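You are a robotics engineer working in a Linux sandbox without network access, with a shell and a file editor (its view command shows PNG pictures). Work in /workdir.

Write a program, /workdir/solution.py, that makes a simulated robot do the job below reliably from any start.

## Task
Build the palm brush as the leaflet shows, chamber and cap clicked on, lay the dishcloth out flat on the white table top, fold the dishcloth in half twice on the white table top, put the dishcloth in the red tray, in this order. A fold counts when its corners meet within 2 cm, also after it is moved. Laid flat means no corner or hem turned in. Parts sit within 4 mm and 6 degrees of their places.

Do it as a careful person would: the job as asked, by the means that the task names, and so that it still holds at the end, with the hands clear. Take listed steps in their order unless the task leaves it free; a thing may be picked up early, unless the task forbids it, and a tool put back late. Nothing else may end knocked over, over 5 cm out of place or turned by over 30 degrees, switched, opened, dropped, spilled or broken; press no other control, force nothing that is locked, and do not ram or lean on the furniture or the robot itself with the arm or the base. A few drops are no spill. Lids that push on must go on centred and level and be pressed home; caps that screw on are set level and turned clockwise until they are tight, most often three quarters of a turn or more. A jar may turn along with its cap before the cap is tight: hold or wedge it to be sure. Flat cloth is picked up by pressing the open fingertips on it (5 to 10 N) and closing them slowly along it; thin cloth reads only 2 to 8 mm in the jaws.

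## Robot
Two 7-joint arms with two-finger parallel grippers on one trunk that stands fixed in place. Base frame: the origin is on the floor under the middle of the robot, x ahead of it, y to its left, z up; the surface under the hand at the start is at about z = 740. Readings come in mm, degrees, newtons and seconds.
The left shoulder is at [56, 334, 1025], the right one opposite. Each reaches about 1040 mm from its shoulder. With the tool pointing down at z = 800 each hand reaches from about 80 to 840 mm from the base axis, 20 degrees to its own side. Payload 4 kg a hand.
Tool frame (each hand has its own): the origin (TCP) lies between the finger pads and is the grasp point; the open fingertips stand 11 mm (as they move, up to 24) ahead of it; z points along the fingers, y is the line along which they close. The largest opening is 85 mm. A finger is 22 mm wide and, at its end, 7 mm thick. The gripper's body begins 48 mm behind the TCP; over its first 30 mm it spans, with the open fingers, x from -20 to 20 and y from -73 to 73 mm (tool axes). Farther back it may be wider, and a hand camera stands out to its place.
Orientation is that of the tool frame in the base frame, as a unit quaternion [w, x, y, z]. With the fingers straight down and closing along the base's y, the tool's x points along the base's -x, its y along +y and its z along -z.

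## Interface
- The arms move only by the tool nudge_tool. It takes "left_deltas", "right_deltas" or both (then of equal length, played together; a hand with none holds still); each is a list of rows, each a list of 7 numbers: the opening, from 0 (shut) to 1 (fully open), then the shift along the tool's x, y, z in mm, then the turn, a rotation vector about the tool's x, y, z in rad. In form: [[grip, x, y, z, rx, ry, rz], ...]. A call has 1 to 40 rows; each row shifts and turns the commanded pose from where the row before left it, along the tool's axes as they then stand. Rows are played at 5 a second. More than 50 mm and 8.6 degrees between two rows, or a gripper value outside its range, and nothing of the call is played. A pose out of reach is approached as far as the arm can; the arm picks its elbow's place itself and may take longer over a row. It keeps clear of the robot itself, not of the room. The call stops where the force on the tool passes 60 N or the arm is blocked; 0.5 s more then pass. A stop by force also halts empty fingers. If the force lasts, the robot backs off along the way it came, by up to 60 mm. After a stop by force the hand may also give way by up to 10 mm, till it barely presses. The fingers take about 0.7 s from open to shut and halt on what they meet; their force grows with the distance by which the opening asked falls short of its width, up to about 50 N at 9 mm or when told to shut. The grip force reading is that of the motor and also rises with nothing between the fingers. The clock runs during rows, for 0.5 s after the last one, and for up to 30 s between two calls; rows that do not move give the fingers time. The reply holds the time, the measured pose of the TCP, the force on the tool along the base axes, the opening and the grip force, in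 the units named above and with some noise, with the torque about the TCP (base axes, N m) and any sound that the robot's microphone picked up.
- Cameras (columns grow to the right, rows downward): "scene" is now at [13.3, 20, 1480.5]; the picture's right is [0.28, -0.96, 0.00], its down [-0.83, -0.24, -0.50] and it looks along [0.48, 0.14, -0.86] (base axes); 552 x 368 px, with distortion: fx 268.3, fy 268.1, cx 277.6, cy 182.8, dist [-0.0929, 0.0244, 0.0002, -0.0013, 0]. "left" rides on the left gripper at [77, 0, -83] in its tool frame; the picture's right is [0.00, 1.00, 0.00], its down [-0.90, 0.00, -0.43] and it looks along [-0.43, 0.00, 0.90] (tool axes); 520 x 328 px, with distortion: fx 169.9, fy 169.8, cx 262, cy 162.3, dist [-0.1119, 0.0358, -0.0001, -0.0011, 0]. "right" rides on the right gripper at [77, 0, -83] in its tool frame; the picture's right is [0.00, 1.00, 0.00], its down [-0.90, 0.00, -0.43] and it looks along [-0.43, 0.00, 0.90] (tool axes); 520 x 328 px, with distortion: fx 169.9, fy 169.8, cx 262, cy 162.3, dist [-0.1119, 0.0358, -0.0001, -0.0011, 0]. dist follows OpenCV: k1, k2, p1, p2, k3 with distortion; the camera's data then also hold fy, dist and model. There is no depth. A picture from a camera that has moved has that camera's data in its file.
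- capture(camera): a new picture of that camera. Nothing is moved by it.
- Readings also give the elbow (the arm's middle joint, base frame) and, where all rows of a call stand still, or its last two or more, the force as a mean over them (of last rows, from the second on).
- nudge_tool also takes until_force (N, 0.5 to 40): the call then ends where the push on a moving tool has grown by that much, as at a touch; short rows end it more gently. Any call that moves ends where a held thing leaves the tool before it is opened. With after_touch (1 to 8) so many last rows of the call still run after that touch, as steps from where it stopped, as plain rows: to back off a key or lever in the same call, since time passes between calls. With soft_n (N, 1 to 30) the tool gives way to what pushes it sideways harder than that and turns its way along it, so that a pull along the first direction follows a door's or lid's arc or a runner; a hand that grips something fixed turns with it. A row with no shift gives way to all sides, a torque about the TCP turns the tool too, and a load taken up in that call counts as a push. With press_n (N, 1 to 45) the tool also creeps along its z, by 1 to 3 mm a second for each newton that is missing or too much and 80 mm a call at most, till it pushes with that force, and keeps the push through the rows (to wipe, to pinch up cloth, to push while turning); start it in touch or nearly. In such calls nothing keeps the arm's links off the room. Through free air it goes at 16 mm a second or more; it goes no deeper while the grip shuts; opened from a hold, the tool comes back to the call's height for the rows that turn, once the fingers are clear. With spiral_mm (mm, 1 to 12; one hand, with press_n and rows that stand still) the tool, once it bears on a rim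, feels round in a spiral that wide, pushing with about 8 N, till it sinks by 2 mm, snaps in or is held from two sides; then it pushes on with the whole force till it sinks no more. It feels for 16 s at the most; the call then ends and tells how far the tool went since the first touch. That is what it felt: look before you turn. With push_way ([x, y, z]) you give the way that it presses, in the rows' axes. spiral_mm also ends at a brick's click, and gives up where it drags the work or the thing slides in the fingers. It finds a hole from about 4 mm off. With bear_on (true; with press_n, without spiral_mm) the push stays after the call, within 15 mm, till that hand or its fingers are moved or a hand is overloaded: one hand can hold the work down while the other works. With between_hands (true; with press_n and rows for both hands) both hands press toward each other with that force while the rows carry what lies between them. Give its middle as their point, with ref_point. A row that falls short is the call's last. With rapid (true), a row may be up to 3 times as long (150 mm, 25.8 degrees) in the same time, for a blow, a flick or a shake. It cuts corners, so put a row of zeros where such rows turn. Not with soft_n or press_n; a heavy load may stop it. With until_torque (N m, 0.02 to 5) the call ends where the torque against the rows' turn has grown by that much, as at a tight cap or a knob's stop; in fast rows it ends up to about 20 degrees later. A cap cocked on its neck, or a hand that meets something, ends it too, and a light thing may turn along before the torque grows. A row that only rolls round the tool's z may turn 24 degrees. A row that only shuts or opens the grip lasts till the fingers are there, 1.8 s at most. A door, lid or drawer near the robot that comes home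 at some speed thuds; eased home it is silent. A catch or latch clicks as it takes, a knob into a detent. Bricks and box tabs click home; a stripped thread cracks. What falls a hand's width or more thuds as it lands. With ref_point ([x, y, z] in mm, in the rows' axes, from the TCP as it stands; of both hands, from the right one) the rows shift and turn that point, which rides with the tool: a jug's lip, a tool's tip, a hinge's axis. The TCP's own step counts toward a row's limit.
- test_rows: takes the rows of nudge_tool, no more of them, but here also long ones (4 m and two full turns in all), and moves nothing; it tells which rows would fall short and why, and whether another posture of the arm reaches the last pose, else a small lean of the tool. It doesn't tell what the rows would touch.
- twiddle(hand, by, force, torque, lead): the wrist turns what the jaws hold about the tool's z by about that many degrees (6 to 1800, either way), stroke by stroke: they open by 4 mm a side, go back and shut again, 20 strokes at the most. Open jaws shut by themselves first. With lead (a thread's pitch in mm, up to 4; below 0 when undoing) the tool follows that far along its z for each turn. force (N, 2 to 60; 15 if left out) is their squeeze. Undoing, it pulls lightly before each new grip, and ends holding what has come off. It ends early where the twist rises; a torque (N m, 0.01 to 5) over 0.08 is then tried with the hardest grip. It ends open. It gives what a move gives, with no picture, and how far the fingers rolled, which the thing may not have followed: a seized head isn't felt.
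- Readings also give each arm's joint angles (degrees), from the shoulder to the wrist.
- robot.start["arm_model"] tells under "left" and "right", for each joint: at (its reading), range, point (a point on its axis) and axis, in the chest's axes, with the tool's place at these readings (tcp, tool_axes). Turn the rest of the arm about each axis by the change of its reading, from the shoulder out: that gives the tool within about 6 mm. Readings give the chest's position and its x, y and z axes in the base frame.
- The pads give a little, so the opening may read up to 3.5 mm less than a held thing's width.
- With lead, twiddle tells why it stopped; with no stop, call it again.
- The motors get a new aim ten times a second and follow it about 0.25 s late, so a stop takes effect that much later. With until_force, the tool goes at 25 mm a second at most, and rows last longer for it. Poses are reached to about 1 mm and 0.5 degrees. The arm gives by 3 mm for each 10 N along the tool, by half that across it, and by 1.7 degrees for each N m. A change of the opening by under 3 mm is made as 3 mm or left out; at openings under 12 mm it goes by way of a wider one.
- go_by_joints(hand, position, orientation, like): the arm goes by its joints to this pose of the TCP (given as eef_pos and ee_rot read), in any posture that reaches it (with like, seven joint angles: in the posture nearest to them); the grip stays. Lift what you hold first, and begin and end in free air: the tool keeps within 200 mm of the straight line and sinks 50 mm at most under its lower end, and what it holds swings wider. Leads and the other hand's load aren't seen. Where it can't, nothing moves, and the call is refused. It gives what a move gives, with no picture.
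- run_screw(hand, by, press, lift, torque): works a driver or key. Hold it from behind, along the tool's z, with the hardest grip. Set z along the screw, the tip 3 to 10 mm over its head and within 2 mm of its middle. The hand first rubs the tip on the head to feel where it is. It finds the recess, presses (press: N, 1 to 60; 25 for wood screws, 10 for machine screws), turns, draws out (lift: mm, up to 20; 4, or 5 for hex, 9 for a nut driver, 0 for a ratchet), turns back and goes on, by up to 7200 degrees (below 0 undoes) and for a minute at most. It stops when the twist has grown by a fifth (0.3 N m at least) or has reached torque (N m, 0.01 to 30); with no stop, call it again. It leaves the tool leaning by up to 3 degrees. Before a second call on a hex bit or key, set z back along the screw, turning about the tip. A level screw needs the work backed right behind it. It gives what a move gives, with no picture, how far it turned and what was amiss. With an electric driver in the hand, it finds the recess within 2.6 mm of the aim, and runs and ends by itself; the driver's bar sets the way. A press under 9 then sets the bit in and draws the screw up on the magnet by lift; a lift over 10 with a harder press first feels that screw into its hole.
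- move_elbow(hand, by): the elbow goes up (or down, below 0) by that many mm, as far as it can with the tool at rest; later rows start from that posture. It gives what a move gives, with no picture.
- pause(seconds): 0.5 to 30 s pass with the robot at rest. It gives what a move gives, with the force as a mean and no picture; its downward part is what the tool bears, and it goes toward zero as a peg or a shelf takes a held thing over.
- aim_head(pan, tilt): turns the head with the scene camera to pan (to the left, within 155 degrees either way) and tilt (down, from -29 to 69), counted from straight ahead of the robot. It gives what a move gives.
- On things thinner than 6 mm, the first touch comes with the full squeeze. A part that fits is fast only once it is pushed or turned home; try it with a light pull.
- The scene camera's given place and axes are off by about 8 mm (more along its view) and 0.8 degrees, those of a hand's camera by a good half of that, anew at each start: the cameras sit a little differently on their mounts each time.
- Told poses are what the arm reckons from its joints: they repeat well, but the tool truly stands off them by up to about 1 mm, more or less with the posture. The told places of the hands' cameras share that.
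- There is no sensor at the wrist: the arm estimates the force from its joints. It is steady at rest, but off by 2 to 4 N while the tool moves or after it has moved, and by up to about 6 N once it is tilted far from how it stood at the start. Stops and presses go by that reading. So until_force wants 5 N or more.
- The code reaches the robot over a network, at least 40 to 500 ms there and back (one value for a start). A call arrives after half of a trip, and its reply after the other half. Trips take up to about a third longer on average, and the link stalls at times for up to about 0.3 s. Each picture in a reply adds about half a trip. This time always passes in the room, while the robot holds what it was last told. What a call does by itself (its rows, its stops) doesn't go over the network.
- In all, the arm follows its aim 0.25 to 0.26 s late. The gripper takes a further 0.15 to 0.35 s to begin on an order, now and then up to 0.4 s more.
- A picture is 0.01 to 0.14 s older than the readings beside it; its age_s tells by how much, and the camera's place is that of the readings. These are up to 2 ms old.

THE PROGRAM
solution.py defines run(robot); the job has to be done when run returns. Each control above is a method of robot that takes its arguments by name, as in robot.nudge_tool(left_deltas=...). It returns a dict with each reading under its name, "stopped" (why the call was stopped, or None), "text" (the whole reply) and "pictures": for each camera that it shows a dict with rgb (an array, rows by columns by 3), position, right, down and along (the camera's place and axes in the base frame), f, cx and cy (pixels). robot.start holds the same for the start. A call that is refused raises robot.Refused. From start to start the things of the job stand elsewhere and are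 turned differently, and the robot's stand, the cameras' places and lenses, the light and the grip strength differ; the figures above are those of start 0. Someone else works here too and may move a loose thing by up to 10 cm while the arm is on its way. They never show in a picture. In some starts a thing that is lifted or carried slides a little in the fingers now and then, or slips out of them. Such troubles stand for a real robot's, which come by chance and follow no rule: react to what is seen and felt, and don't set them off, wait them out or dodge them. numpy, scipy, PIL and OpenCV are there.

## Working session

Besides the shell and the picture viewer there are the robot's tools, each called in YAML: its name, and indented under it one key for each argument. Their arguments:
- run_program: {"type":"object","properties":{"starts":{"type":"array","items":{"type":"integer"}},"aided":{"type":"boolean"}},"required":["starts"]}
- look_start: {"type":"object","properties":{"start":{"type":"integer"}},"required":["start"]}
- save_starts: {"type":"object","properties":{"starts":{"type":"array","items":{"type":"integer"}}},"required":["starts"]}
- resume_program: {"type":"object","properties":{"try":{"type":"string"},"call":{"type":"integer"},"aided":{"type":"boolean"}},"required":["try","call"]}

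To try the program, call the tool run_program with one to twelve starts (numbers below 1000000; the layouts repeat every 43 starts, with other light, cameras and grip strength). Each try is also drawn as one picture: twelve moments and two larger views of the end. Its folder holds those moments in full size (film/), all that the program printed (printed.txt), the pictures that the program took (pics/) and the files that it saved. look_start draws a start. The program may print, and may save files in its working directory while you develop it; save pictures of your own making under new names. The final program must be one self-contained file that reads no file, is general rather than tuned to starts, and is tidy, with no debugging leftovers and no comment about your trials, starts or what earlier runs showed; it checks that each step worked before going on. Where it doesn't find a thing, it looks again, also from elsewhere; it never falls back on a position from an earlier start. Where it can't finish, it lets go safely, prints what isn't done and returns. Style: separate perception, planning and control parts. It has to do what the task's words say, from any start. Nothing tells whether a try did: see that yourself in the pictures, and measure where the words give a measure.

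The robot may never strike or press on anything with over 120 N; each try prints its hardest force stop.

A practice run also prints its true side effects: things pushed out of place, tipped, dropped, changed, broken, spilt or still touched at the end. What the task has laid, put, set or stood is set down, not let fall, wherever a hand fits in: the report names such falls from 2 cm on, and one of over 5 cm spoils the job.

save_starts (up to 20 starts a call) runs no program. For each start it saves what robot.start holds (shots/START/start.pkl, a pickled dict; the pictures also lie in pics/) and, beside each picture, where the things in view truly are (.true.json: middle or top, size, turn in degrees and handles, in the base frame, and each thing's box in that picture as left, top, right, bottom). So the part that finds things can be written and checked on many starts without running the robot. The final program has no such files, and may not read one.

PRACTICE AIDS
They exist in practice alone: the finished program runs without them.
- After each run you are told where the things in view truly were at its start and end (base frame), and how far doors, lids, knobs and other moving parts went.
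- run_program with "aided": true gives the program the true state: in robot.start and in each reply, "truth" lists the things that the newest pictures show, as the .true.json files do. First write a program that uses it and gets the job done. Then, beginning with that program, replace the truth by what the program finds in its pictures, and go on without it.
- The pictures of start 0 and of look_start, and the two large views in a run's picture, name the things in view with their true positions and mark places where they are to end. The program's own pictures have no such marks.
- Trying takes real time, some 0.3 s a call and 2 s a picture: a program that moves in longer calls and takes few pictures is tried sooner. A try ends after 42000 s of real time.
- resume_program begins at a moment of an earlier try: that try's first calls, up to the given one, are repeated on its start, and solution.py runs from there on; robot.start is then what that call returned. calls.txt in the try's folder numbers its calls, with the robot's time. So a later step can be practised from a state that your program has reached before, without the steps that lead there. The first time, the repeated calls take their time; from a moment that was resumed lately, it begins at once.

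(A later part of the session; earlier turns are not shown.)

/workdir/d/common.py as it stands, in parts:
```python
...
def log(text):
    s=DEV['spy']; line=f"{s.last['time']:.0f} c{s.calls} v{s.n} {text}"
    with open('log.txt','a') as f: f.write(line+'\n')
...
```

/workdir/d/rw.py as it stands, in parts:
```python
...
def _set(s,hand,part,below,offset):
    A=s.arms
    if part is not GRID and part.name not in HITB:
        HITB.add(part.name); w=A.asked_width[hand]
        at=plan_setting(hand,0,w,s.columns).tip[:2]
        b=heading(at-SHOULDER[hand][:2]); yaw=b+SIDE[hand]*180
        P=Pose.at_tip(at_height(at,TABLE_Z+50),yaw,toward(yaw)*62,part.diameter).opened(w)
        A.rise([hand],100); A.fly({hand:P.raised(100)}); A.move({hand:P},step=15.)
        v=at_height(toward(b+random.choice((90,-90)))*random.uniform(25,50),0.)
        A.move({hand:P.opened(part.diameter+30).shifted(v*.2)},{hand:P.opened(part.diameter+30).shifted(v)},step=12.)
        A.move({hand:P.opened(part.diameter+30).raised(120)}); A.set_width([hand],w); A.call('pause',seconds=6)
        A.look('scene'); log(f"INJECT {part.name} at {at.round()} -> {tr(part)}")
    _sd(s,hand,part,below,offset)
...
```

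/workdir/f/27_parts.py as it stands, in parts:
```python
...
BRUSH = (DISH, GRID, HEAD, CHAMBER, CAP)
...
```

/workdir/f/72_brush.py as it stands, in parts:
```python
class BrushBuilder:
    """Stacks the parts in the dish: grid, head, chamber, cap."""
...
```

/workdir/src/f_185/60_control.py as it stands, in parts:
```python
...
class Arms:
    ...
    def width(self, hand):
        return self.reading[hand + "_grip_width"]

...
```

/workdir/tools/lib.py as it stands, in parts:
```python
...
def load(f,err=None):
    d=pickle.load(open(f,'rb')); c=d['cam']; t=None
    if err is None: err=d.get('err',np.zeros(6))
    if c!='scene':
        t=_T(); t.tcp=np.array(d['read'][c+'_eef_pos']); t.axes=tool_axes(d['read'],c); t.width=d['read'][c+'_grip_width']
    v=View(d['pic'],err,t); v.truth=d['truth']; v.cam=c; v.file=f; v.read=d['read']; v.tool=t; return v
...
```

run_program:
  starts: [185,186]
  aided: true

```text
start 185: the program ran to its end; ended at 462 s after 264 calls; force stops 0; side effects: none; picture: runs/189_start185/film.png
truly, at the start (base frame, mm): drip dish middle [736.0, -165.0, 756.0], turned 85.0 degrees; drain grid middle [721.0, 27.0, 748.0], turned -14.0 degrees; bristle head middle [638.0, 33.0, 758.0], turned 93.0 degrees; soap chamber middle [749.0, 210.0, 759.0], turned -101.0 degrees; push cap middle [698.0, -70.0, 750.0], turned -26.0 degrees; dishcloth middle [665.0, -376.0, 759.0], its own corners [[644.0, -336.0, 741.0], [617.0, -421.0, 741.0], [729.0, -464.0, 741.0], [750.0, -277.0, 741.0]], 28% lying open; white table top top [710.0, 50.0, 740.0], turned 90.0 degrees; set tray top [439.0, 23.0, 744.0], turned -93.0 degrees; rose soap middle [470.0, 215.0, 749.0], turned -95.0 degrees; red tray middle [439.0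, 23.0, 754.0], turned -93.0 degrees; sandal soap middle [555.0, 215.0, 749.0], turned -81.0 degrees; sampler box right front ear middle [432.0, 314.0, 741.0], turned to -0.0 degrees (shut 90.0, open 0.0); sampler box right side middle [522.0, 314.0, 741.0], turned to -0.0 degrees (shut 90.0, open 0.0); sampler box right back ear middle [611.0, 314.0, 741.0], turned to 0.0 degrees (shut 90.0, open 0.0); sampler box front wall middle [433.0, 420.0, 741.0], turned to -0.0 degrees (shut 90.0, open 0.0); sampler box wall top middle [405.0, 420.0, 741.0], turned to -0.0 degrees (shut 90.0, open 0.0)
truly, at the end (base frame, mm): drip dish middle [736.0, -166.0, 756.0], turned 85.0 degrees; bristle head middle [736.0, -165.0, 782.0], turned 88.0 degrees; soap chamber middle [736.0, -165.0, 812.0], turned -82.0 degrees; push cap middle [736.0, -165.0, 835.0], turned 127.0 degrees; dishcloth middle [665.0, -376.0, 759.0], its own corners [[644.0, -336.0, 741.0], [617.0, -421.0, 741.0], [729.0, -464.0, 741.0], [750.0, -277.0, 741.0]], 28% lying open; white table top top [710.0, 50.0, 740.0], turned 90.0 degrees; set tray top [439.0, 23.0, 744.0], turned -93.0 degrees; lemon soap middle [430.0, 625.0, 749.0], turned -102.0 degrees; sampler box left front ear middle [432.0, 526.0, 741.0], turned to -0.0 degrees (shut 90.0, open 0.0); neem soap middle [515.0, 625.0, 749.0], turned -88.0 degrees; sampler box left side middle [522.0, 526.0, 741.0], turned to -0.0 degrees (shut 90.0, open 0.0); sampler box inner wall middle [378.0, 420.0, 741.0], turned to -0.0 degrees (shut 90.0, open 0.0); sampler box wall top middle [405.0, 420.0, 741.0], turned to -0.0 degrees (shut 90.0, open 0.0); sampler box front wall middle [433.0, 420.0, 741.0], turned to -0.0 degrees (shut 90.0, open 0.0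); pumice middle [600.0, 625.0, 749.0], turned -74.0 degrees; sampler box middle [522.0, 420.0, 741.0], turned -90.0 degrees
truly, parts that move: sampler box right front ear turns from 90 (shut) to 0 (open) degrees: -0 at the start, -0 to -0 on the way, -0 at the end; sampler box right side turns from 90 (shut) to 0 (open) degrees: -0 at the start, -0 to -0 on the way, -0 at the end; sampler box right back ear turns from 90 (shut) to 0 (open) degrees: 0 at the start, 0 to 0 on the way, 0 at the end; sampler box front wall turns from 90 (shut) to 0 (open) degrees: -0 at the start, -0 to -0 on the way, -0 at the end; sampler box wall top turns from 90 (shut) to 0 (open) degrees: -0 at the start, -0 to -0 on the way, -0 at the end; sampler box left front ear turns from 90 (shut) to 0 (open) degrees: -0 at the start, -0 to -0 on the way, -0 at the end; sampler box left side turns from 90 (shut) to 0 (open) degrees: -0 at the start, -0 to -0 on the way, -0 at the end; sampler box inner wall turns from 90 (shut) to 0 (open) degrees: -0 at the start, -0 to -0 on the way, -0 at the end
77 c43 v16 The drain grid is in place.
93 c53 v18 fit the bristle head: the fingers missed the bristle head
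134 c74 v21 INJECT bristle head at [640.  60.] -> [661, 91, 758] t0
137 c76 v22 fit the bristle head: the bristle head slipped out of the fingers
155 c85 v25   fallen [658.  90.] -> None true [661, 91, 758] t0
184 c104 v28 The bristle head is in place.
225 c127 v33 INJECT soap chamber at [640. 140.] -> [673, 127, 759] t0
229 c129 v34 fit the soap chamber: the soap chamber slipped out of the fingers
248 c138 v37   fallen [670. 125.] -> None true [673, 127, 759] t0
291 c166 v40 The soap chamber is in place.
326 c185 v43 INJECT push cap at [640. -40.] -> [604, -69, 750] t180
329 c187 v44 fit the push cap: the push cap slipped out of the fingers
346 c196 v47   fallen [600. -70.] -> (array([602., -69., 750.]), 180, None) true [604, -69, 750] t180
390 c214 v47 fit the push cap: the push cap had fallen over
407 c221 v50   fallen [635. -40.] -> None true [641, -39, 750] t0
443 c248 v53 The push cap is in place.
457 c260 v54 check the brush: the brush stood 2.1 mm off the middle
462 c264 v56 ['[736, -165, 782] t0', '[736, -165, 812] t0', '[736, -165, 835] t0']

start 186: the program ran to its end; ended at 475 s after 258 calls; force stops 0; side effects: none; picture: runs/189_start186/film.png
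truly, at the start (base frame, mm): drip dish middle [567.0, -60.0, 756.0], turned -49.0 degrees; drain grid middle [581.0, 265.0, 748.0], turned 173.0 degrees; bristle head middle [557.0, 49.0, 758.0], turned -153.0 degrees; soap chamber middle [694.0, 266.0, 759.0], turned 155.0 degrees; push cap middle [642.0, 45.0, 750.0], turned 15.0 degrees; dishcloth middle [592.0, -280.0, 758.0], its own corners [[552.0, -240.0, 743.0], [530.0, -334.0, 743.0], [693.0, -393.0, 741.0], [642.0, -160.0, 741.0]], 36% lying open; white table top top [610.0, 150.0, 740.0], turned 90.0 degrees; set tray top [368.0, 86.0, 744.0], turned -104.0 degrees; red tray middle [368.0, 86.0, 754.0], turned -104.0 degrees; sandal soap middle [455.0, 315.0, 749.0], turned -81.0 degrees; rose soap middle [370.0, 315.0, 749.0], turned -95.0 degrees; sampler box right side middle [422.0, 414.0, 741.0], turned to -0.0 degrees (shut 90.0, open 0.0); sampler box right back ear middle [511.0, 414.0, 741.0], turned to 0.0 degrees (shut 90.0, open 0.0); sampler box right front ear middle [332.0, 414.0, 741.0], turned to -0.0 degrees (shut 90.0, open 0.0); sampler box right lid wing middle [598.0, 425.0, 741.0], turned to 0.0 degrees (shut 90.0, open 0.0)
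truly, at the end (base frame, mm): drip dish middle [568.0, -60.0, 756.0], turned -49.0 degrees; bristle head middle [569.0, -61.0, 782.0], turned -152.0 degrees; soap chamber middle [569.0, -61.0, 812.0], turned -77.0 degrees; push cap middle [569.0, -61.0, 835.0], turned 124.0 degrees; dishcloth middle [592.0, -280.0, 758.0], its own corners [[552.0, -240.0, 743.0], [530.0, -334.0, 743.0], [693.0, -393.0, 741.0], [642.0, -160.0, 741.0]], 36% lying open; white table top top [610.0, 150.0, 740.0], turned 90.0 degrees; set tray top [368.0, 86.0, 744.0], turned -104.0 degrees; sampler box left side middle [422.0, 626.0, 741.0], turned to -0.0 degrees (shut 90.0, open 0.0); sampler box left front ear middle [332.0, 626.0, 741.0], turned to -0.0 degrees (shut 90.0, open 0.0); sampler box middle [422.0, 520.0, 741.0], turned -90.0 degrees; sampler box front wall middle [333.0, 520.0, 741.0], turned to -0.0 degrees (shut 90.0, open 0.0); neem soap middle [415.0, 725.0, 749.0], turned -88.0 degrees; sampler box wall top middle [305.0, 520.0, 741.0], turned to -0.0 degrees (shut 90.0, open 0.0); lemon soap middle [330.0, 725.0, 749.0], turned -102.0 degrees; sampler box left back ear middle [511.0, 626.0, 741.0], turned to 0.0 degrees (shut 90.0, open 0.0); sampler box inner wall middle [277.0, 520.0, 741.0], turned to -0.0 degrees (shut 90.0, open 0.0)
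truly, parts that move: sampler box right side turns from 90 (shut) to 0 (open) degrees: -0 at the start, -0 to -0 on the way, -0 at the end; sampler box right back ear turns from 90 (shut) to 0 (open) degrees: 0 at the start, 0 to 0 on the way, 0 at the end; sampler box right front ear turns from 90 (shut) to 0 (open) degrees: -0 at the start, -0 to -0 on the way, -0 at the end; sampler box right lid wing turns from 90 (shut) to 0 (open) degrees: 0 at the start, 0 to 0 on the way, 0 at the end; sampler box left side turns from 90 (shut) to 0 (open) degrees: -0 at the start, -0 to -0 on the way, -0 at the end; sampler box left front ear turns from 90 (shut) to 0 (open) degrees: -0 at the start, -0 to -0 on the way, -0 at the end; sampler box front wall turns from 90 (shut) to 0 (open) degrees: -0 at the start, -0 to -0 on the way, -0 at the end; sampler box wall top turns from 90 (shut) to 0 (open) degrees: -0 at the start, -0 to -0 on the way, -0 at the end
77 c46 v17 fit the drain grid: the drain grid is not where it was seen
92 c52 v18 The drain grid is in place.
130 c71 v21 INJECT bristle head at [580. 120.] -> [623, 125, 758] t0
133 c73 v22 fit the bristle head: the bristle head slipped out of the fingers
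151 c82 v25   fallen [630. 125.] -> None true [623, 125, 758] t0
174 c99 v28 The bristle head is in place.
214 c118 v31 INJECT soap chamber at [620. 200.] -> [667, 178, 759] t0
217 c120 v32 fit the soap chamber: the soap chamber slipped out of the fingers
236 c129 v35   fallen [685. 182.] -> None true [667, 178, 759] t0
282 c159 v39 The soap chamber is in place.
320 c178 v42 INJECT push cap at [640. 200.] -> [698, 135, 750] t180
325 c182 v44 fit the push cap: the push cap slipped out of the fingers
343 c191 v47   fallen [710. 138.] -> (array([699., 136., 750.]), 180, None) true [698, 135, 750] t180
395 c210 v47 fit the push cap: the push cap had fallen over
412 c217 v50   fallen [605. 100.] -> None true [598, 100, 750] t0
456 c243 v53 The push cap is in place.
469 c254 v54 check the brush: the brush stood 2.0 mm off the middle
475 c258 v56 ['[569, -61, 782] t0', '[569, -61, 812] t0', '[569, -61, 835] t0']
```

```bash
cd /workdir && sed -i 's/TABLE_Z+50),yaw,toward(yaw)\*62/TABLE_Z+56),yaw,toward(yaw)*(82 if part is not CAP else 70)/' d/rw.py && ./mk lg rw
```

```text
(no output)
```

run_program:
  starts: [187,188,189]
  aided: true

```text
start 187: the program ran to its end; ended at 754 s after 389 calls; force stops 0; side effects: none; picture: runs/190_start187/film.png
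truly, at the start (base frame, mm): drip dish middle [563.0, -34.0, 756.0], turned 178.0 degrees; drain grid middle [676.0, 215.0, 748.0], turned 172.0 degrees; bristle head middle [514.0, 226.0, 758.0], turned -7.0 degrees; soap chamber middle [659.0, 38.0, 759.0], turned 99.0 degrees; push cap middle [559.0, 47.0, 750.0], turned -152.0 degrees; dishcloth middle [552.0, -240.0, 760.0], its own corners [[514.0, -217.0, 741.0], [525.0, -306.0, 741.0], [634.0, -307.0, 741.0], [617.0, -109.0, 741.0]], 32% lying open; white table top top [610.0, 150.0, 740.0], turned 90.0 degrees; set tray top [336.0, 89.0, 744.0], turned -87.0 degrees; sandal soap middle [455.0, 315.0, 749.0], turned -81.0 degrees; rose soap middle [370.0, 315.0, 749.0], turned -95.0 degrees; red tray middle [336.0, 89.0, 754.0], turned -87.0 degrees; sampler box right back ear middle [511.0, 414.0, 741.0], turned to 0.0 degrees (shut 90.0, open 0.0); sampler box right side middle [422.0, 414.0, 741.0], turned to -0.0 degrees (shut 90.0, open 0.0); sampler box right lid wing middle [598.0, 425.0, 741.0], turned to 0.0 degrees (shut 90.0, open 0.0); sampler box right front ear middle [332.0, 414.0, 741.0], turned to -0.0 degrees (shut 90.0, open 0.0); brush leaflet middle [868.0, 14.0, 873.0], turned -79.0 degrees
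truly, at the end (base frame, mm): drip dish middle [567.0, -32.0, 756.0], turned 179.0 degrees; bristle head middle [566.0, -33.0, 782.0], turned 33.0 degrees; soap chamber middle [566.0, -33.0, 812.0], turned -47.0 degrees; push cap middle [566.0, -33.0, 835.0], turned -144.0 degrees; dishcloth middle [552.0, -240.0, 760.0], its own corners [[514.0, -217.0, 741.0], [525.0, -306.0, 741.0], [634.0, -307.0, 741.0], [617.0, -109.0, 741.0]], 32% lying open; white table top top [610.0, 150.0, 740.0], turned 90.0 degrees; set tray top [336.0, 89.0, 744.0], turned -87.0 degrees; sampler box left side middle [422.0, 626.0, 741.0], turned to -0.0 degrees (shut 90.0, open 0.0); sampler box left front ear middle [332.0, 626.0, 741.0], turned to -0.0 degrees (shut 90.0, open 0.0); sampler box middle [422.0, 520.0, 741.0], turned -90.0 degrees; sampler box front wall middle [333.0, 520.0, 741.0], turned to -0.0 degrees (shut 90.0, open 0.0); neem soap middle [415.0, 725.0, 749.0], turned -88.0 degrees; sampler box wall top middle [305.0, 520.0, 741.0], turned to -0.0 degrees (shut 90.0, open 0.0); lemon soap middle [330.0, 725.0, 749.0], turned -102.0 degrees; sampler box left back ear middle [511.0, 626.0, 741.0], turned to 0.0 degrees (shut 90.0, open 0.0); sampler box inner wall middle [277.0, 520.0, 741.0], turned to -0.0 degrees (shut 90.0, open 0.0)
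truly, parts that move: sampler box right back ear turns from 90 (shut) to 0 (open) degrees: 0 at the start, 0 to 0 on the way, 0 at the end; sampler box right side turns from 90 (shut) to 0 (open) degrees: -0 at the start, -0 to -0 on the way, -0 at the end; sampler box right lid wing turns from 90 (shut) to 0 (open) degrees: 0 at the start, 0 to 0 on the way, 0 at the end; sampler box right front ear turns from 90 (shut) to 0 (open) degrees: -0 at the start, -0 to -0 on the way, -0 at the end; sampler box left side turns from 90 (shut) to 0 (open) degrees: -0 at the start, -0 to -0 on the way, -0 at the end; sampler box left front ear turns from 90 (shut) to 0 (open) degrees: -0 at the start, -0 to -0 on the way, -0 at the end; sampler box front wall turns from 90 (shut) to 0 (open) degrees: -0 at the start, -0 to -0 on the way, -0 at the end; sampler box wall top turns from 90 (shut) to 0 (open) degrees: -0 at the start, -0 to -0 on the way, -0 at the end
81 c44 v16 The drain grid is in place.
118 c63 v19 INJECT bristle head at [620. 200.] -> [593, 132, 767] t87
122 c65 v20 fit the bristle head: the bristle head slipped out of the fingers
142 c74 v23   fallen [595. 132.] -> (array([596., 132., 767.]), 90, 169) true [593, 132, 767] t87
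179 c91 v23 fit the bristle head: the bristle head had fallen over
196 c98 v26   fallen [532. 158.] -> None true [539, 160, 758] t0
221 c116 v29 The bristle head is in place.
260 c134 v32 INJECT soap chamber at [640. 200.] -> [636, 243, 764] t90
264 c136 v33 fit the soap chamber: the soap chamber slipped out of the fingers
284 c145 v36   fallen [635. 240.] -> (array([636., 243., 764.]), 90, 5) true [636, 243, 764] t90
331 c163 v36 fit the soap chamber: the soap chamber had fallen over
348 c170 v39   fallen [538. 160.] -> None true [539, 161, 759] t180
430 c220 v41 fit the soap chamber: the soap chamber did not click
471 c239 v44   fallen [535. 160.] -> (array([539., 162., 759.]), 180, None) true [537, 162, 761] t180
517 c257 v44 fit the soap chamber: the soap chamber had fallen over
535 c264 v47   fallen [538. 160.] -> None true [540, 162, 759] t0
580 c290 v50 The soap chamber is in place.
620 c308 v53 INJECT push cap at [560. 140.] -> [565, 157, 750] t0
624 c310 v54 fit the push cap: the push cap slipped out of the fingers
643 c319 v57   fallen [560. 155.] -> None true [565, 157, 750] t0
665 c335 v59 fit the push cap: the push cap did not go in
689 c346 v62   fallen [560. 155.] -> None true [565, 158, 750] t0
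732 c373 v65 The push cap is in place.
748 c385 v66 check the brush: the brush stood 1.9 mm off the middle
754 c389 v68 ['[566, -33, 782] t0', '[566, -33, 812] t0', '[566, -33, 835] t0']

start 188: the program ran to its end; ended at 587 s after 309 calls; force stops 0; side effects: none; picture: runs/190_start188/film.png
truly, at the start (base frame, mm): drip dish middle [572.0, 68.0, 756.0], turned -90.0 degrees; drain grid middle [644.0, 156.0, 748.0], turned 85.0 degrees; bristle head middle [679.0, 0.0, 758.0], turned 30.0 degrees; soap chamber middle [669.0, 235.0, 759.0], turned 22.0 degrees; push cap middle [504.0, -42.0, 750.0], turned -47.0 degrees; dishcloth middle [583.0, -245.0, 760.0], its own corners [[555.0, -192.0, 741.0], [529.0, -290.0, 741.0], [643.0, -318.0, 741.0], [662.0, -128.0, 741.0]], 34% lying open; white table top top [610.0, 200.0, 740.0], turned 90.0 degrees; set tray top [364.0, 125.0, 744.0], turned -86.0 degrees; sandal soap middle [455.0, 365.0, 749.0], turned -81.0 degrees; red tray middle [364.0, 125.0, 754.0], turned -86.0 degrees; rose soap middle [370.0, 365.0, 749.0], turned -95.0 degrees; sampler box right back ear middle [511.0, 464.0, 741.0], turned to 0.0 degrees (shut 90.0, open 0.0); sampler box right side middle [422.0, 464.0, 741.0], turned to -0.0 degrees (shut 90.0, open 0.0); sampler box right lid wing middle [598.0, 475.0, 741.0], turned to 0.0 degrees (shut 90.0, open 0.0); sampler box right front ear middle [332.0, 464.0, 741.0], turned to -0.0 degrees (shut 90.0, open 0.0)
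truly, at the end (base frame, mm): drip dish middle [576.0, 66.0, 756.0], turned -91.0 degrees; bristle head middle [576.0, 67.0, 782.0], turned -49.0 degrees; soap chamber middle [576.0, 67.0, 812.0], turned -133.0 degrees; push cap middle [576.0, 67.0, 835.0], turned 27.0 degrees; dishcloth middle [583.0, -245.0, 760.0], its own corners [[555.0, -192.0, 741.0], [529.0, -290.0, 741.0], [643.0, -318.0, 741.0], [662.0, -128.0, 741.0]], 34% lying open; white table top top [610.0, 200.0, 740.0], turned 90.0 degrees; set tray top [364.0, 125.0, 744.0], turned -86.0 degrees; sampler box middle [422.0, 570.0, 741.0], turned -90.0 degrees; sampler box front wall middle [333.0, 570.0, 741.0], turned to -0.0 degrees (shut 90.0, open 0.0); sampler box left side middle [422.0, 676.0, 741.0], turned to -0.0 degrees (shut 90.0, open 0.0); sampler box wall top middle [305.0, 570.0, 741.0], turned to -0.0 degrees (shut 90.0, open 0.0); sampler box left front ear middle [332.0, 676.0, 741.0], turned to -0.0 degrees (shut 90.0, open 0.0); sampler box inner wall middle [277.0, 570.0, 741.0], turned to -0.0 degrees (shut 90.0, open 0.0); sampler box back wall middle [511.0, 570.0, 741.0], turned to -0.0 degrees (shut 90.0, open 0.0); sampler box right side middle [422.0, 464.0, 741.0], turned to -0.0 degrees (shut 90.0, open 0.0); sampler box left back ear middle [511.0, 676.0, 741.0], turned to 0.0 degrees (shut 90.0, open 0.0)
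truly, parts that move: sampler box right back ear turns from 90 (shut) to 0 (open) degrees: 0 at the start, 0 to 0 on the way, 0 at the end; sampler box right side turns from 90 (shut) to 0 (open) degrees: -0 at the start, -0 to -0 on the way, -0 at the end; sampler box right lid wing turns from 90 (shut) to 0 (open) degrees: 0 at the start, 0 to 0 on the way, 0 at the end; sampler box right front ear turns from 90 (shut) to 0 (open) degrees: -0 at the start, -0 to -0 on the way, -0 at the end; sampler box front wall turns from 90 (shut) to 0 (open) degrees: -0 at the start, -0 to -0 on the way, -0 at the end; sampler box left side turns from 90 (shut) to 0 (open) degrees: -0 at the start, -0 to -0 on the way, -0 at the end; sampler box wall top turns from 90 (shut) to 0 (open) degrees: -0 at the start, -0 to -0 on the way, -0 at the end; sampler box left front ear turns from 90 (shut) to 0 (open) degrees: -0 at the start, -0 to -0 on the way, -0 at the end
83 c43 v16 The drain grid is in place.
112 c56 v18 fit the bristle head: a move ended early (out of reach)
140 c67 v21   fallen [688.  -5.] -> None true [679, -1, 758] t0
171 c86 v24 The bristle head is in place.
213 c107 v28 INJECT soap chamber at [640. 200.] -> [645, 199, 796] t82
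217 c109 v29 fit the soap chamber: the soap chamber slipped out of the fingers
235 c118 v32   fallen [588. 218.] -> None true [645, 199, 796] t82
318 c169 v34 fit the soap chamber: the soap chamber did not click
354 c188 v37   fallen [600. 220.] -> (array([587., 217., 759.]), 180, None) true [589, 216, 759] t180
398 c205 v37 fit the soap chamber: the soap chamber had fallen over
413 c212 v40   fallen [ 400. -110.] -> None true [400, -101, 759] t0
458 c239 v43 The soap chamber is in place.
500 c257 v46 INJECT push cap at [ 400. -100.] -> [416, -91, 750] t0
504 c259 v47 fit the push cap: the push cap slipped out of the fingers
523 c268 v50   fallen [ 415. -100.] -> None true [416, -91, 750] t0
565 c294 v53 The push cap is in place.
580 c305 v54 check the brush: the brush stood 2.8 mm off the middle
586 c309 v56 ['[576, 67, 782] t0', '[576, 67, 812] t0', '[576, 67, 835] t0']

start 189: the program ran to its end; ended at 466 s after 237 calls; force stops 0; side effects: none; picture: runs/190_start189/film.png
truly, at the start (base frame, mm): drip dish middle [648.0, 122.0, 756.0], turned 112.0 degrees; drain grid middle [749.0, 167.0, 748.0], turned -24.0 degrees; bristle head middle [639.0, 241.0, 758.0], turned -82.0 degrees; soap chamber middle [569.0, -15.0, 759.0], turned -118.0 degrees; push cap middle [690.0, -15.0, 750.0], turned -50.0 degrees; dishcloth middle [713.0, -197.0, 758.0], its own corners [[679.0, -175.0, 741.0], [677.0, -260.0, 741.0], [814.0, -248.0, 741.0], [730.0, -69.0, 741.0]], 36% lying open; white table top top [710.0, 200.0, 740.0], turned 90.0 degrees; set tray top [431.0, 141.0, 744.0], turned -89.0 degrees; rose soap middle [470.0, 365.0, 749.0], turned -95.0 degrees; sandal soap middle [555.0, 365.0, 749.0], turned -81.0 degrees;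 red tray middle [431.0, 141.0, 754.0], turned -89.0 degrees; sampler box right front ear middle [432.0, 464.0, 741.0], turned to -0.0 degrees (shut 90.0, open 0.0); sampler box right side middle [522.0, 464.0, 741.0], turned to -0.0 degrees (shut 90.0, open 0.0); sampler box right back ear middle [611.0, 464.0, 741.0], turned to 0.0 degrees (shut 90.0, open 0.0); sampler box front wall middle [433.0, 570.0, 741.0], turned to -0.0 degrees (shut 90.0, open 0.0); sampler box middle [522.0, 570.0, 741.0], turned -90.0 degrees
truly, at the end (base frame, mm): drip dish middle [648.0, 121.0, 756.0], turned 112.0 degrees; bristle head middle [647.0, 121.0, 782.0], turned -18.0 degrees; soap chamber middle [647.0, 121.0, 812.0], turned -102.0 degrees; push cap middle [647.0, 121.0, 835.0], turned 52.0 degrees; dishcloth middle [713.0, -197.0, 758.0], its own corners [[679.0, -175.0, 741.0], [677.0, -260.0, 741.0], [814.0, -248.0, 741.0], [730.0, -69.0, 741.0]], 36% lying open; white table top top [710.0, 200.0, 740.0], turned 90.0 degrees; set tray top [431.0, 141.0, 744.0], turned -89.0 degrees; sampler box inner wall middle [378.0, 570.0, 741.0], turned to -0.0 degrees (shut 90.0, open 0.0); sampler box wall top middle [405.0, 570.0, 741.0], turned to -0.0 degrees (shut 90.0, open 0.0); sampler box front wall middle [433.0, 570.0, 741.0], turned to -0.0 degrees (shut 90.0, open 0.0); sampler box left front ear middle [432.0, 676.0, 741.0], turned to -0.0 degrees (shut 90.0, open 0.0); sampler box middle [522.0, 570.0, 741.0], turned -90.0 degrees; sampler box right front ear middle [432.0, 464.0, 741.0], turned to -0.0 degrees (shut 90.0, open 0.0); sampler box left side middle [522.0, 676.0, 741.0], turned to -0.0 degrees (shut 90.0, open 0.0); lemon soap middle [430.0, 775.0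, 749.0], turned -102.0 degrees; sampler box right side middle [522.0, 464.0, 741.0], turned to -0.0 degrees (shut 90.0, open 0.0)
truly, parts that move: sampler box right front ear turns from 90 (shut) to 0 (open) degrees: -0 at the start, -0 to -0 on the way, -0 at the end; sampler box right side turns from 90 (shut) to 0 (open) degrees: -0 at the start, -0 to -0 on the way, -0 at the end; sampler box right back ear turns from 90 (shut) to 0 (open) degrees: 0 at the start, 0 to 0 on the way, 0 at the end; sampler box front wall turns from 90 (shut) to 0 (open) degrees: -0 at the start, -0 to -0 on the way, -0 at the end; sampler box inner wall turns from 90 (shut) to 0 (open) degrees: -0 at the start, -0 to -0 on the way, -0 at the end; sampler box wall top turns from 90 (shut) to 0 (open) degrees: -0 at the start, -0 to -0 on the way, -0 at the end; sampler box left front ear turns from 90 (shut) to 0 (open) degrees: -0 at the start, -0 to -0 on the way, -0 at the end; sampler box left side turns from 90 (shut) to 0 (open) degrees: -0 at the start, -0 to -0 on the way, -0 at the end
80 c43 v16 The drain grid is in place.
115 c59 v18 fit the bristle head: a move ended early (out of reach)
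142 c69 v21   fallen [352. -35.] -> (array([350., -40., 758.]), 180, None) true [351, -41, 758] t180
193 c89 v21 fit the bristle head: the bristle head had fallen over
210 c96 v24   fallen [405. -95.] -> None true [401, -103, 758] t0
244 c116 v27 The bristle head is in place.
267 c128 v29 fit the soap chamber: a move ended early (out of reach)
293 c139 v32   fallen [565.  -8.] -> None true [568, -15, 759] t0
335 c166 v35 The soap chamber is in place.
374 c185 v38 INJECT push cap at [ 400. -100.] -> [399, -105, 750] t0
378 c187 v39 fit the push cap: the push cap slipped out of the fingers
404 c197 v42   fallen [402. -98.] -> None true [399, -105, 750] t0
446 c223 v45 The push cap is in place.
460 c233 v46 check the brush: the brush stood 2.3 mm off the middle
465 c237 v48 ['[647, 121, 782] t0', '[647, 121, 812] t0', '[647, 121, 835] t0']
```

```bash
cd /workdir && sed -i 's/(82 if part is not CAP else 70)/(82 if part is not CAP else 88)/; s/if part is not GRID and part.name/if part in (HEAD,CAP) and part.name/' d/rw.py && cat >> d/rw.py <<'P'
def hemmed_in(part,fallen,columns): return fallen.tilt==90
_pk=BrushBuilder.pick
def _pick(s,hand,part,take):
    try: _pk(s,hand,part,take)
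    finally:
        if part not in BRUSH: log(f"  ends {part.name} w {s.arms.width(hand):.1f}")
BrushBuilder.pick=_pick
P
./mk lg rw
```

```text
(no output)
```

run_program:
  starts: [187,186]
  aided: true

```text
start 187: the program ran to its end; ended at 482 s after 247 calls; force stops 0; side effects: none; picture: runs/191_start187/film.png
truly, at the start (base frame, mm): drip dish middle [563.0, -34.0, 756.0], turned 178.0 degrees; drain grid middle [676.0, 215.0, 748.0], turned 172.0 degrees; bristle head middle [514.0, 226.0, 758.0], turned -7.0 degrees; soap chamber middle [659.0, 38.0, 759.0], turned 99.0 degrees; push cap middle [559.0, 47.0, 750.0], turned -152.0 degrees; dishcloth middle [552.0, -240.0, 760.0], its own corners [[514.0, -217.0, 741.0], [525.0, -306.0, 741.0], [634.0, -307.0, 741.0], [617.0, -109.0, 741.0]], 32% lying open; white table top top [610.0, 150.0, 740.0], turned 90.0 degrees; set tray top [336.0, 89.0, 744.0], turned -87.0 degrees; sandal soap middle [455.0, 315.0, 749.0], turned -81.0 degrees; rose soap middle [370.0, 315.0, 749.0], turned -95.0 degrees; red tray middle [336.0, 89.0, 754.0], turned -87.0 degrees; sampler box right back ear middle [511.0, 414.0, 741.0], turned to 0.0 degrees (shut 90.0, open 0.0); sampler box right side middle [422.0, 414.0, 741.0], turned to -0.0 degrees (shut 90.0, open 0.0); sampler box right lid wing middle [598.0, 425.0, 741.0], turned to 0.0 degrees (shut 90.0, open 0.0); sampler box right front ear middle [332.0, 414.0, 741.0], turned to -0.0 degrees (shut 90.0, open 0.0); brush leaflet middle [868.0, 14.0, 873.0], turned -79.0 degrees
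truly, at the end (base frame, mm): drip dish middle [565.0, -34.0, 756.0], turned 178.0 degrees; bristle head middle [566.0, -33.0, 782.0], turned -176.0 degrees; soap chamber middle [566.0, -33.0, 812.0], turned 71.0 degrees; push cap middle [566.0, -33.0, 835.0], turned -139.0 degrees; dishcloth middle [552.0, -240.0, 760.0], its own corners [[514.0, -217.0, 741.0], [525.0, -306.0, 741.0], [634.0, -307.0, 741.0], [617.0, -109.0, 741.0]], 32% lying open; white table top top [610.0, 150.0, 740.0], turned 90.0 degrees; set tray top [309.0, 115.0, 744.0], turned -87.0 degrees; sampler box left side middle [422.0, 626.0, 741.0], turned to -0.0 degrees (shut 90.0, open 0.0); sampler box left front ear middle [332.0, 626.0, 741.0], turned to -0.0 degrees (shut 90.0, open 0.0); sampler box middle [422.0, 520.0, 741.0], turned -90.0 degrees; sampler box front wall middle [333.0, 520.0, 741.0], turned to -0.0 degrees (shut 90.0, open 0.0); neem soap middle [415.0, 725.0, 749.0], turned -88.0 degrees; sampler box wall top middle [305.0, 520.0, 741.0], turned to -0.0 degrees (shut 90.0, open 0.0); lemon soap middle [330.0, 725.0, 749.0], turned -102.0 degrees; sampler box left back ear middle [511.0, 626.0, 741.0], turned to 0.0 degrees (shut 90.0, open 0.0); sampler box inner wall middle [277.0, 520.0, 741.0], turned to -0.0 degrees (shut 90.0, open 0.0)
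truly, parts that move: sampler box right back ear turns from 90 (shut) to 0 (open) degrees: 0 at the start, 0 to 0 on the way, 0 at the end; sampler box right side turns from 90 (shut) to 0 (open) degrees: -0 at the start, -0 to -0 on the way, -0 at the end; sampler box right lid wing turns from 90 (shut) to 0 (open) degrees: 0 at the start, 0 to 0 on the way, 0 at the end; sampler box right front ear turns from 90 (shut) to 0 (open) degrees: -0 at the start, -0 to -0 on the way, -0 at the end; sampler box left side turns from 90 (shut) to 0 (open) degrees: -0 at the start, -0 to -0 on the way, -0 at the end; sampler box left front ear turns from 90 (shut) to 0 (open) degrees: -0 at the start, -0 to -0 on the way, -0 at the end; sampler box front wall turns from 90 (shut) to 0 (open) degrees: -0 at the start, -0 to -0 on the way, -0 at the end; sampler box wall top turns from 90 (shut) to 0 (open) degrees: -0 at the start, -0 to -0 on the way, -0 at the end
70 c36 v15 fit the drain grid: the drain grid slipped out of the fingers
91 c45 v18   fallen [670. 210.] -> None true [675, 214, 748] t0
119 c62 v21 The drain grid is in place.
157 c81 v24 INJECT bristle head at [620. 200.] -> [548, 214, 758] t180
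161 c83 v25 fit the bristle head: the bristle head slipped out of the fingers
180 c92 v28   fallen [538. 208.] -> (array([548., 214., 758.]), 180, None) true [548, 214, 758] t180
221 c109 v28 fit the bristle head: the bristle head had fallen over
239 c116 v31   fallen [532. 158.] -> None true [540, 161, 758] t0
263 c134 v34 The bristle head is in place.
316 c163 v38 The soap chamber is in place.
355 c181 v41 INJECT push cap at [560. 140.] -> [634, 179, 750] t180
360 c183 v42 fit the push cap: the push cap slipped out of the fingers
382 c193 v45   fallen [628. 175.] -> (array([635., 179., 750.]), 180, None) true [634, 179, 750] t180
417 c208 v45 fit the push cap: the push cap had fallen over
432 c215 v48   fallen [462. 198.] -> None true [466, 200, 750] t0
476 c243 v51 The push cap is in place.
482 c247 v53 ['[566, -33, 782] t0', '[566, -33, 812] t0', '[566, -33, 835] t0']

start 186: the program ran to its end; ended at 407 s after 219 calls; force stops 0; side effects: none; picture: runs/191_start186/film.png
truly, at the start (base frame, mm): drip dish middle [567.0, -60.0, 756.0], turned -49.0 degrees; drain grid middle [581.0, 265.0, 748.0], turned 173.0 degrees; bristle head middle [557.0, 49.0, 758.0], turned -153.0 degrees; soap chamber middle [694.0, 266.0, 759.0], turned 155.0 degrees; push cap middle [642.0, 45.0, 750.0], turned 15.0 degrees; dishcloth middle [592.0, -280.0, 758.0], its own corners [[552.0, -240.0, 743.0], [530.0, -334.0, 743.0], [693.0, -393.0, 741.0], [642.0, -160.0, 741.0]], 36% lying open; white table top top [610.0, 150.0, 740.0], turned 90.0 degrees; set tray top [368.0, 86.0, 744.0], turned -104.0 degrees; red tray middle [368.0, 86.0, 754.0], turned -104.0 degrees; sandal soap middle [455.0, 315.0, 749.0], turned -81.0 degrees; rose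 soap middle [370.0, 315.0, 749.0], turned -95.0 degrees; sampler box right side middle [422.0, 414.0, 741.0], turned to -0.0 degrees (shut 90.0, open 0.0); sampler box right back ear middle [511.0, 414.0, 741.0], turned to 0.0 degrees (shut 90.0, open 0.0); sampler box right front ear middle [332.0, 414.0, 741.0], turned to -0.0 degrees (shut 90.0, open 0.0); sampler box right lid wing middle [598.0, 425.0, 741.0], turned to 0.0 degrees (shut 90.0, open 0.0)
truly, at the end (base frame, mm): drip dish middle [568.0, -60.0, 756.0], turned -48.0 degrees; bristle head middle [569.0, -60.0, 782.0], turned -171.0 degrees; soap chamber middle [569.0, -60.0, 812.0], turned -133.0 degrees; push cap middle [569.0, -60.0, 835.0], turned 134.0 degrees; dishcloth middle [592.0, -280.0, 758.0], its own corners [[552.0, -240.0, 743.0], [530.0, -334.0, 743.0], [693.0, -393.0, 741.0], [642.0, -160.0, 741.0]], 36% lying open; white table top top [610.0, 150.0, 740.0], turned 90.0 degrees; set tray top [372.0, 71.0, 744.0], turned -100.0 degrees; sampler box left side middle [422.0, 626.0, 741.0], turned to -0.0 degrees (shut 90.0, open 0.0); sampler box left front ear middle [332.0, 626.0, 741.0], turned to -0.0 degrees (shut 90.0, open 0.0); sampler box middle [422.0, 520.0, 741.0], turned -90.0 degrees; sampler box front wall middle [333.0, 520.0, 741.0], turned to -0.0 degrees (shut 90.0, open 0.0); neem soap middle [415.0, 725.0, 749.0], turned -88.0 degrees; sampler box wall top middle [305.0, 520.0, 741.0], turned to -0.0 degrees (shut 90.0, open 0.0); lemon soap middle [330.0, 725.0, 749.0], turned -102.0 degrees; sampler box left back ear middle [511.0, 626.0, 741.0], turned to 0.0 degrees (shut 90.0, open 0.0); sampler box inner wall middle [277.0, 520.0, 741.0], turned to -0.0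 degrees (shut 90.0, open 0.0)
truly, parts that move: sampler box right side turns from 90 (shut) to 0 (open) degrees: -0 at the start, -0 to -0 on the way, -0 at the end; sampler box right back ear turns from 90 (shut) to 0 (open) degrees: 0 at the start, 0 to 0 on the way, 0 at the end; sampler box right front ear turns from 90 (shut) to 0 (open) degrees: -0 at the start, -0 to -0 on the way, -0 at the end; sampler box right lid wing turns from 90 (shut) to 0 (open) degrees: 0 at the start, 0 to 0 on the way, 0 at the end; sampler box left side turns from 90 (shut) to 0 (open) degrees: -0 at the start, -0 to -0 on the way, -0 at the end; sampler box left front ear turns from 90 (shut) to 0 (open) degrees: -0 at the start, -0 to -0 on the way, -0 at the end; sampler box front wall turns from 90 (shut) to 0 (open) degrees: -0 at the start, -0 to -0 on the way, -0 at the end; sampler box wall top turns from 90 (shut) to 0 (open) degrees: -0 at the start, -0 to -0 on the way, -0 at the end
76 c45 v17 The drain grid is in place.
118 c64 v20 INJECT bristle head at [580. 120.] -> [540, 74, 758] t180
122 c66 v21 fit the bristle head: the bristle head slipped out of the fingers
140 c75 v24   fallen [538.  72.] -> (array([540.,  75., 758.]), 180, None) true [540, 74, 758] t180
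185 c93 v24 fit the bristle head: the bristle head had fallen over
203 c100 v27   fallen [585. 122.] -> None true [580, 122, 758] t0
227 c118 v30 The bristle head is in place.
276 c146 v34 The soap chamber is in place.
315 c164 v37 INJECT push cap at [640. 200.] -> [651, 177, 750] t0
321 c168 v39 fit the push cap: the push cap slipped out of the fingers
341 c177 v42   fallen [662. 180.] -> None true [651, 177, 750] t0
389 c205 v46 The push cap is in place.
402 c215 v47 check the brush: the brush stood 2.1 mm off the middle
407 c219 v49 ['[569, -60, 782] t0', '[569, -60, 812] t0', '[569, -60, 835] t0']
```

```bash
cd /workdir && python - <<'P'
import glob,pickle
for r in ('191_start187','191_start186'):
    last=None
    for f in sorted(glob.glob(f'runs/{r}/v*.pkl')):
        d=pickle.load(open(f,'rb')); t=d['truth'].get('set tray') or d['truth'].get('red tray')
        c=t and [round(x) for x in (t.get('centre') or t.get('top'))[:2]]
        if c!=last: print(r,f[-14:],d['read']['time'],c)
        last=c
P
```

```text
191_start187 v001_scene.pkl 6.1 [336, 89]
191_start187 v041_scene.pkl 355.2 [309, 115]
191_start186 v001_scene.pkl 6.1 [368, 86]
191_start186 v037_scene.pkl 314.8 [372, 71]
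```

```bash
cd /workdir && ./mk && awk 'length>120' solution.py; grep -c "truth\|pickle\|open(" solution.py; cp -r f src/f_192; cp solution.py src/solution_192.py
```

```text
0
```

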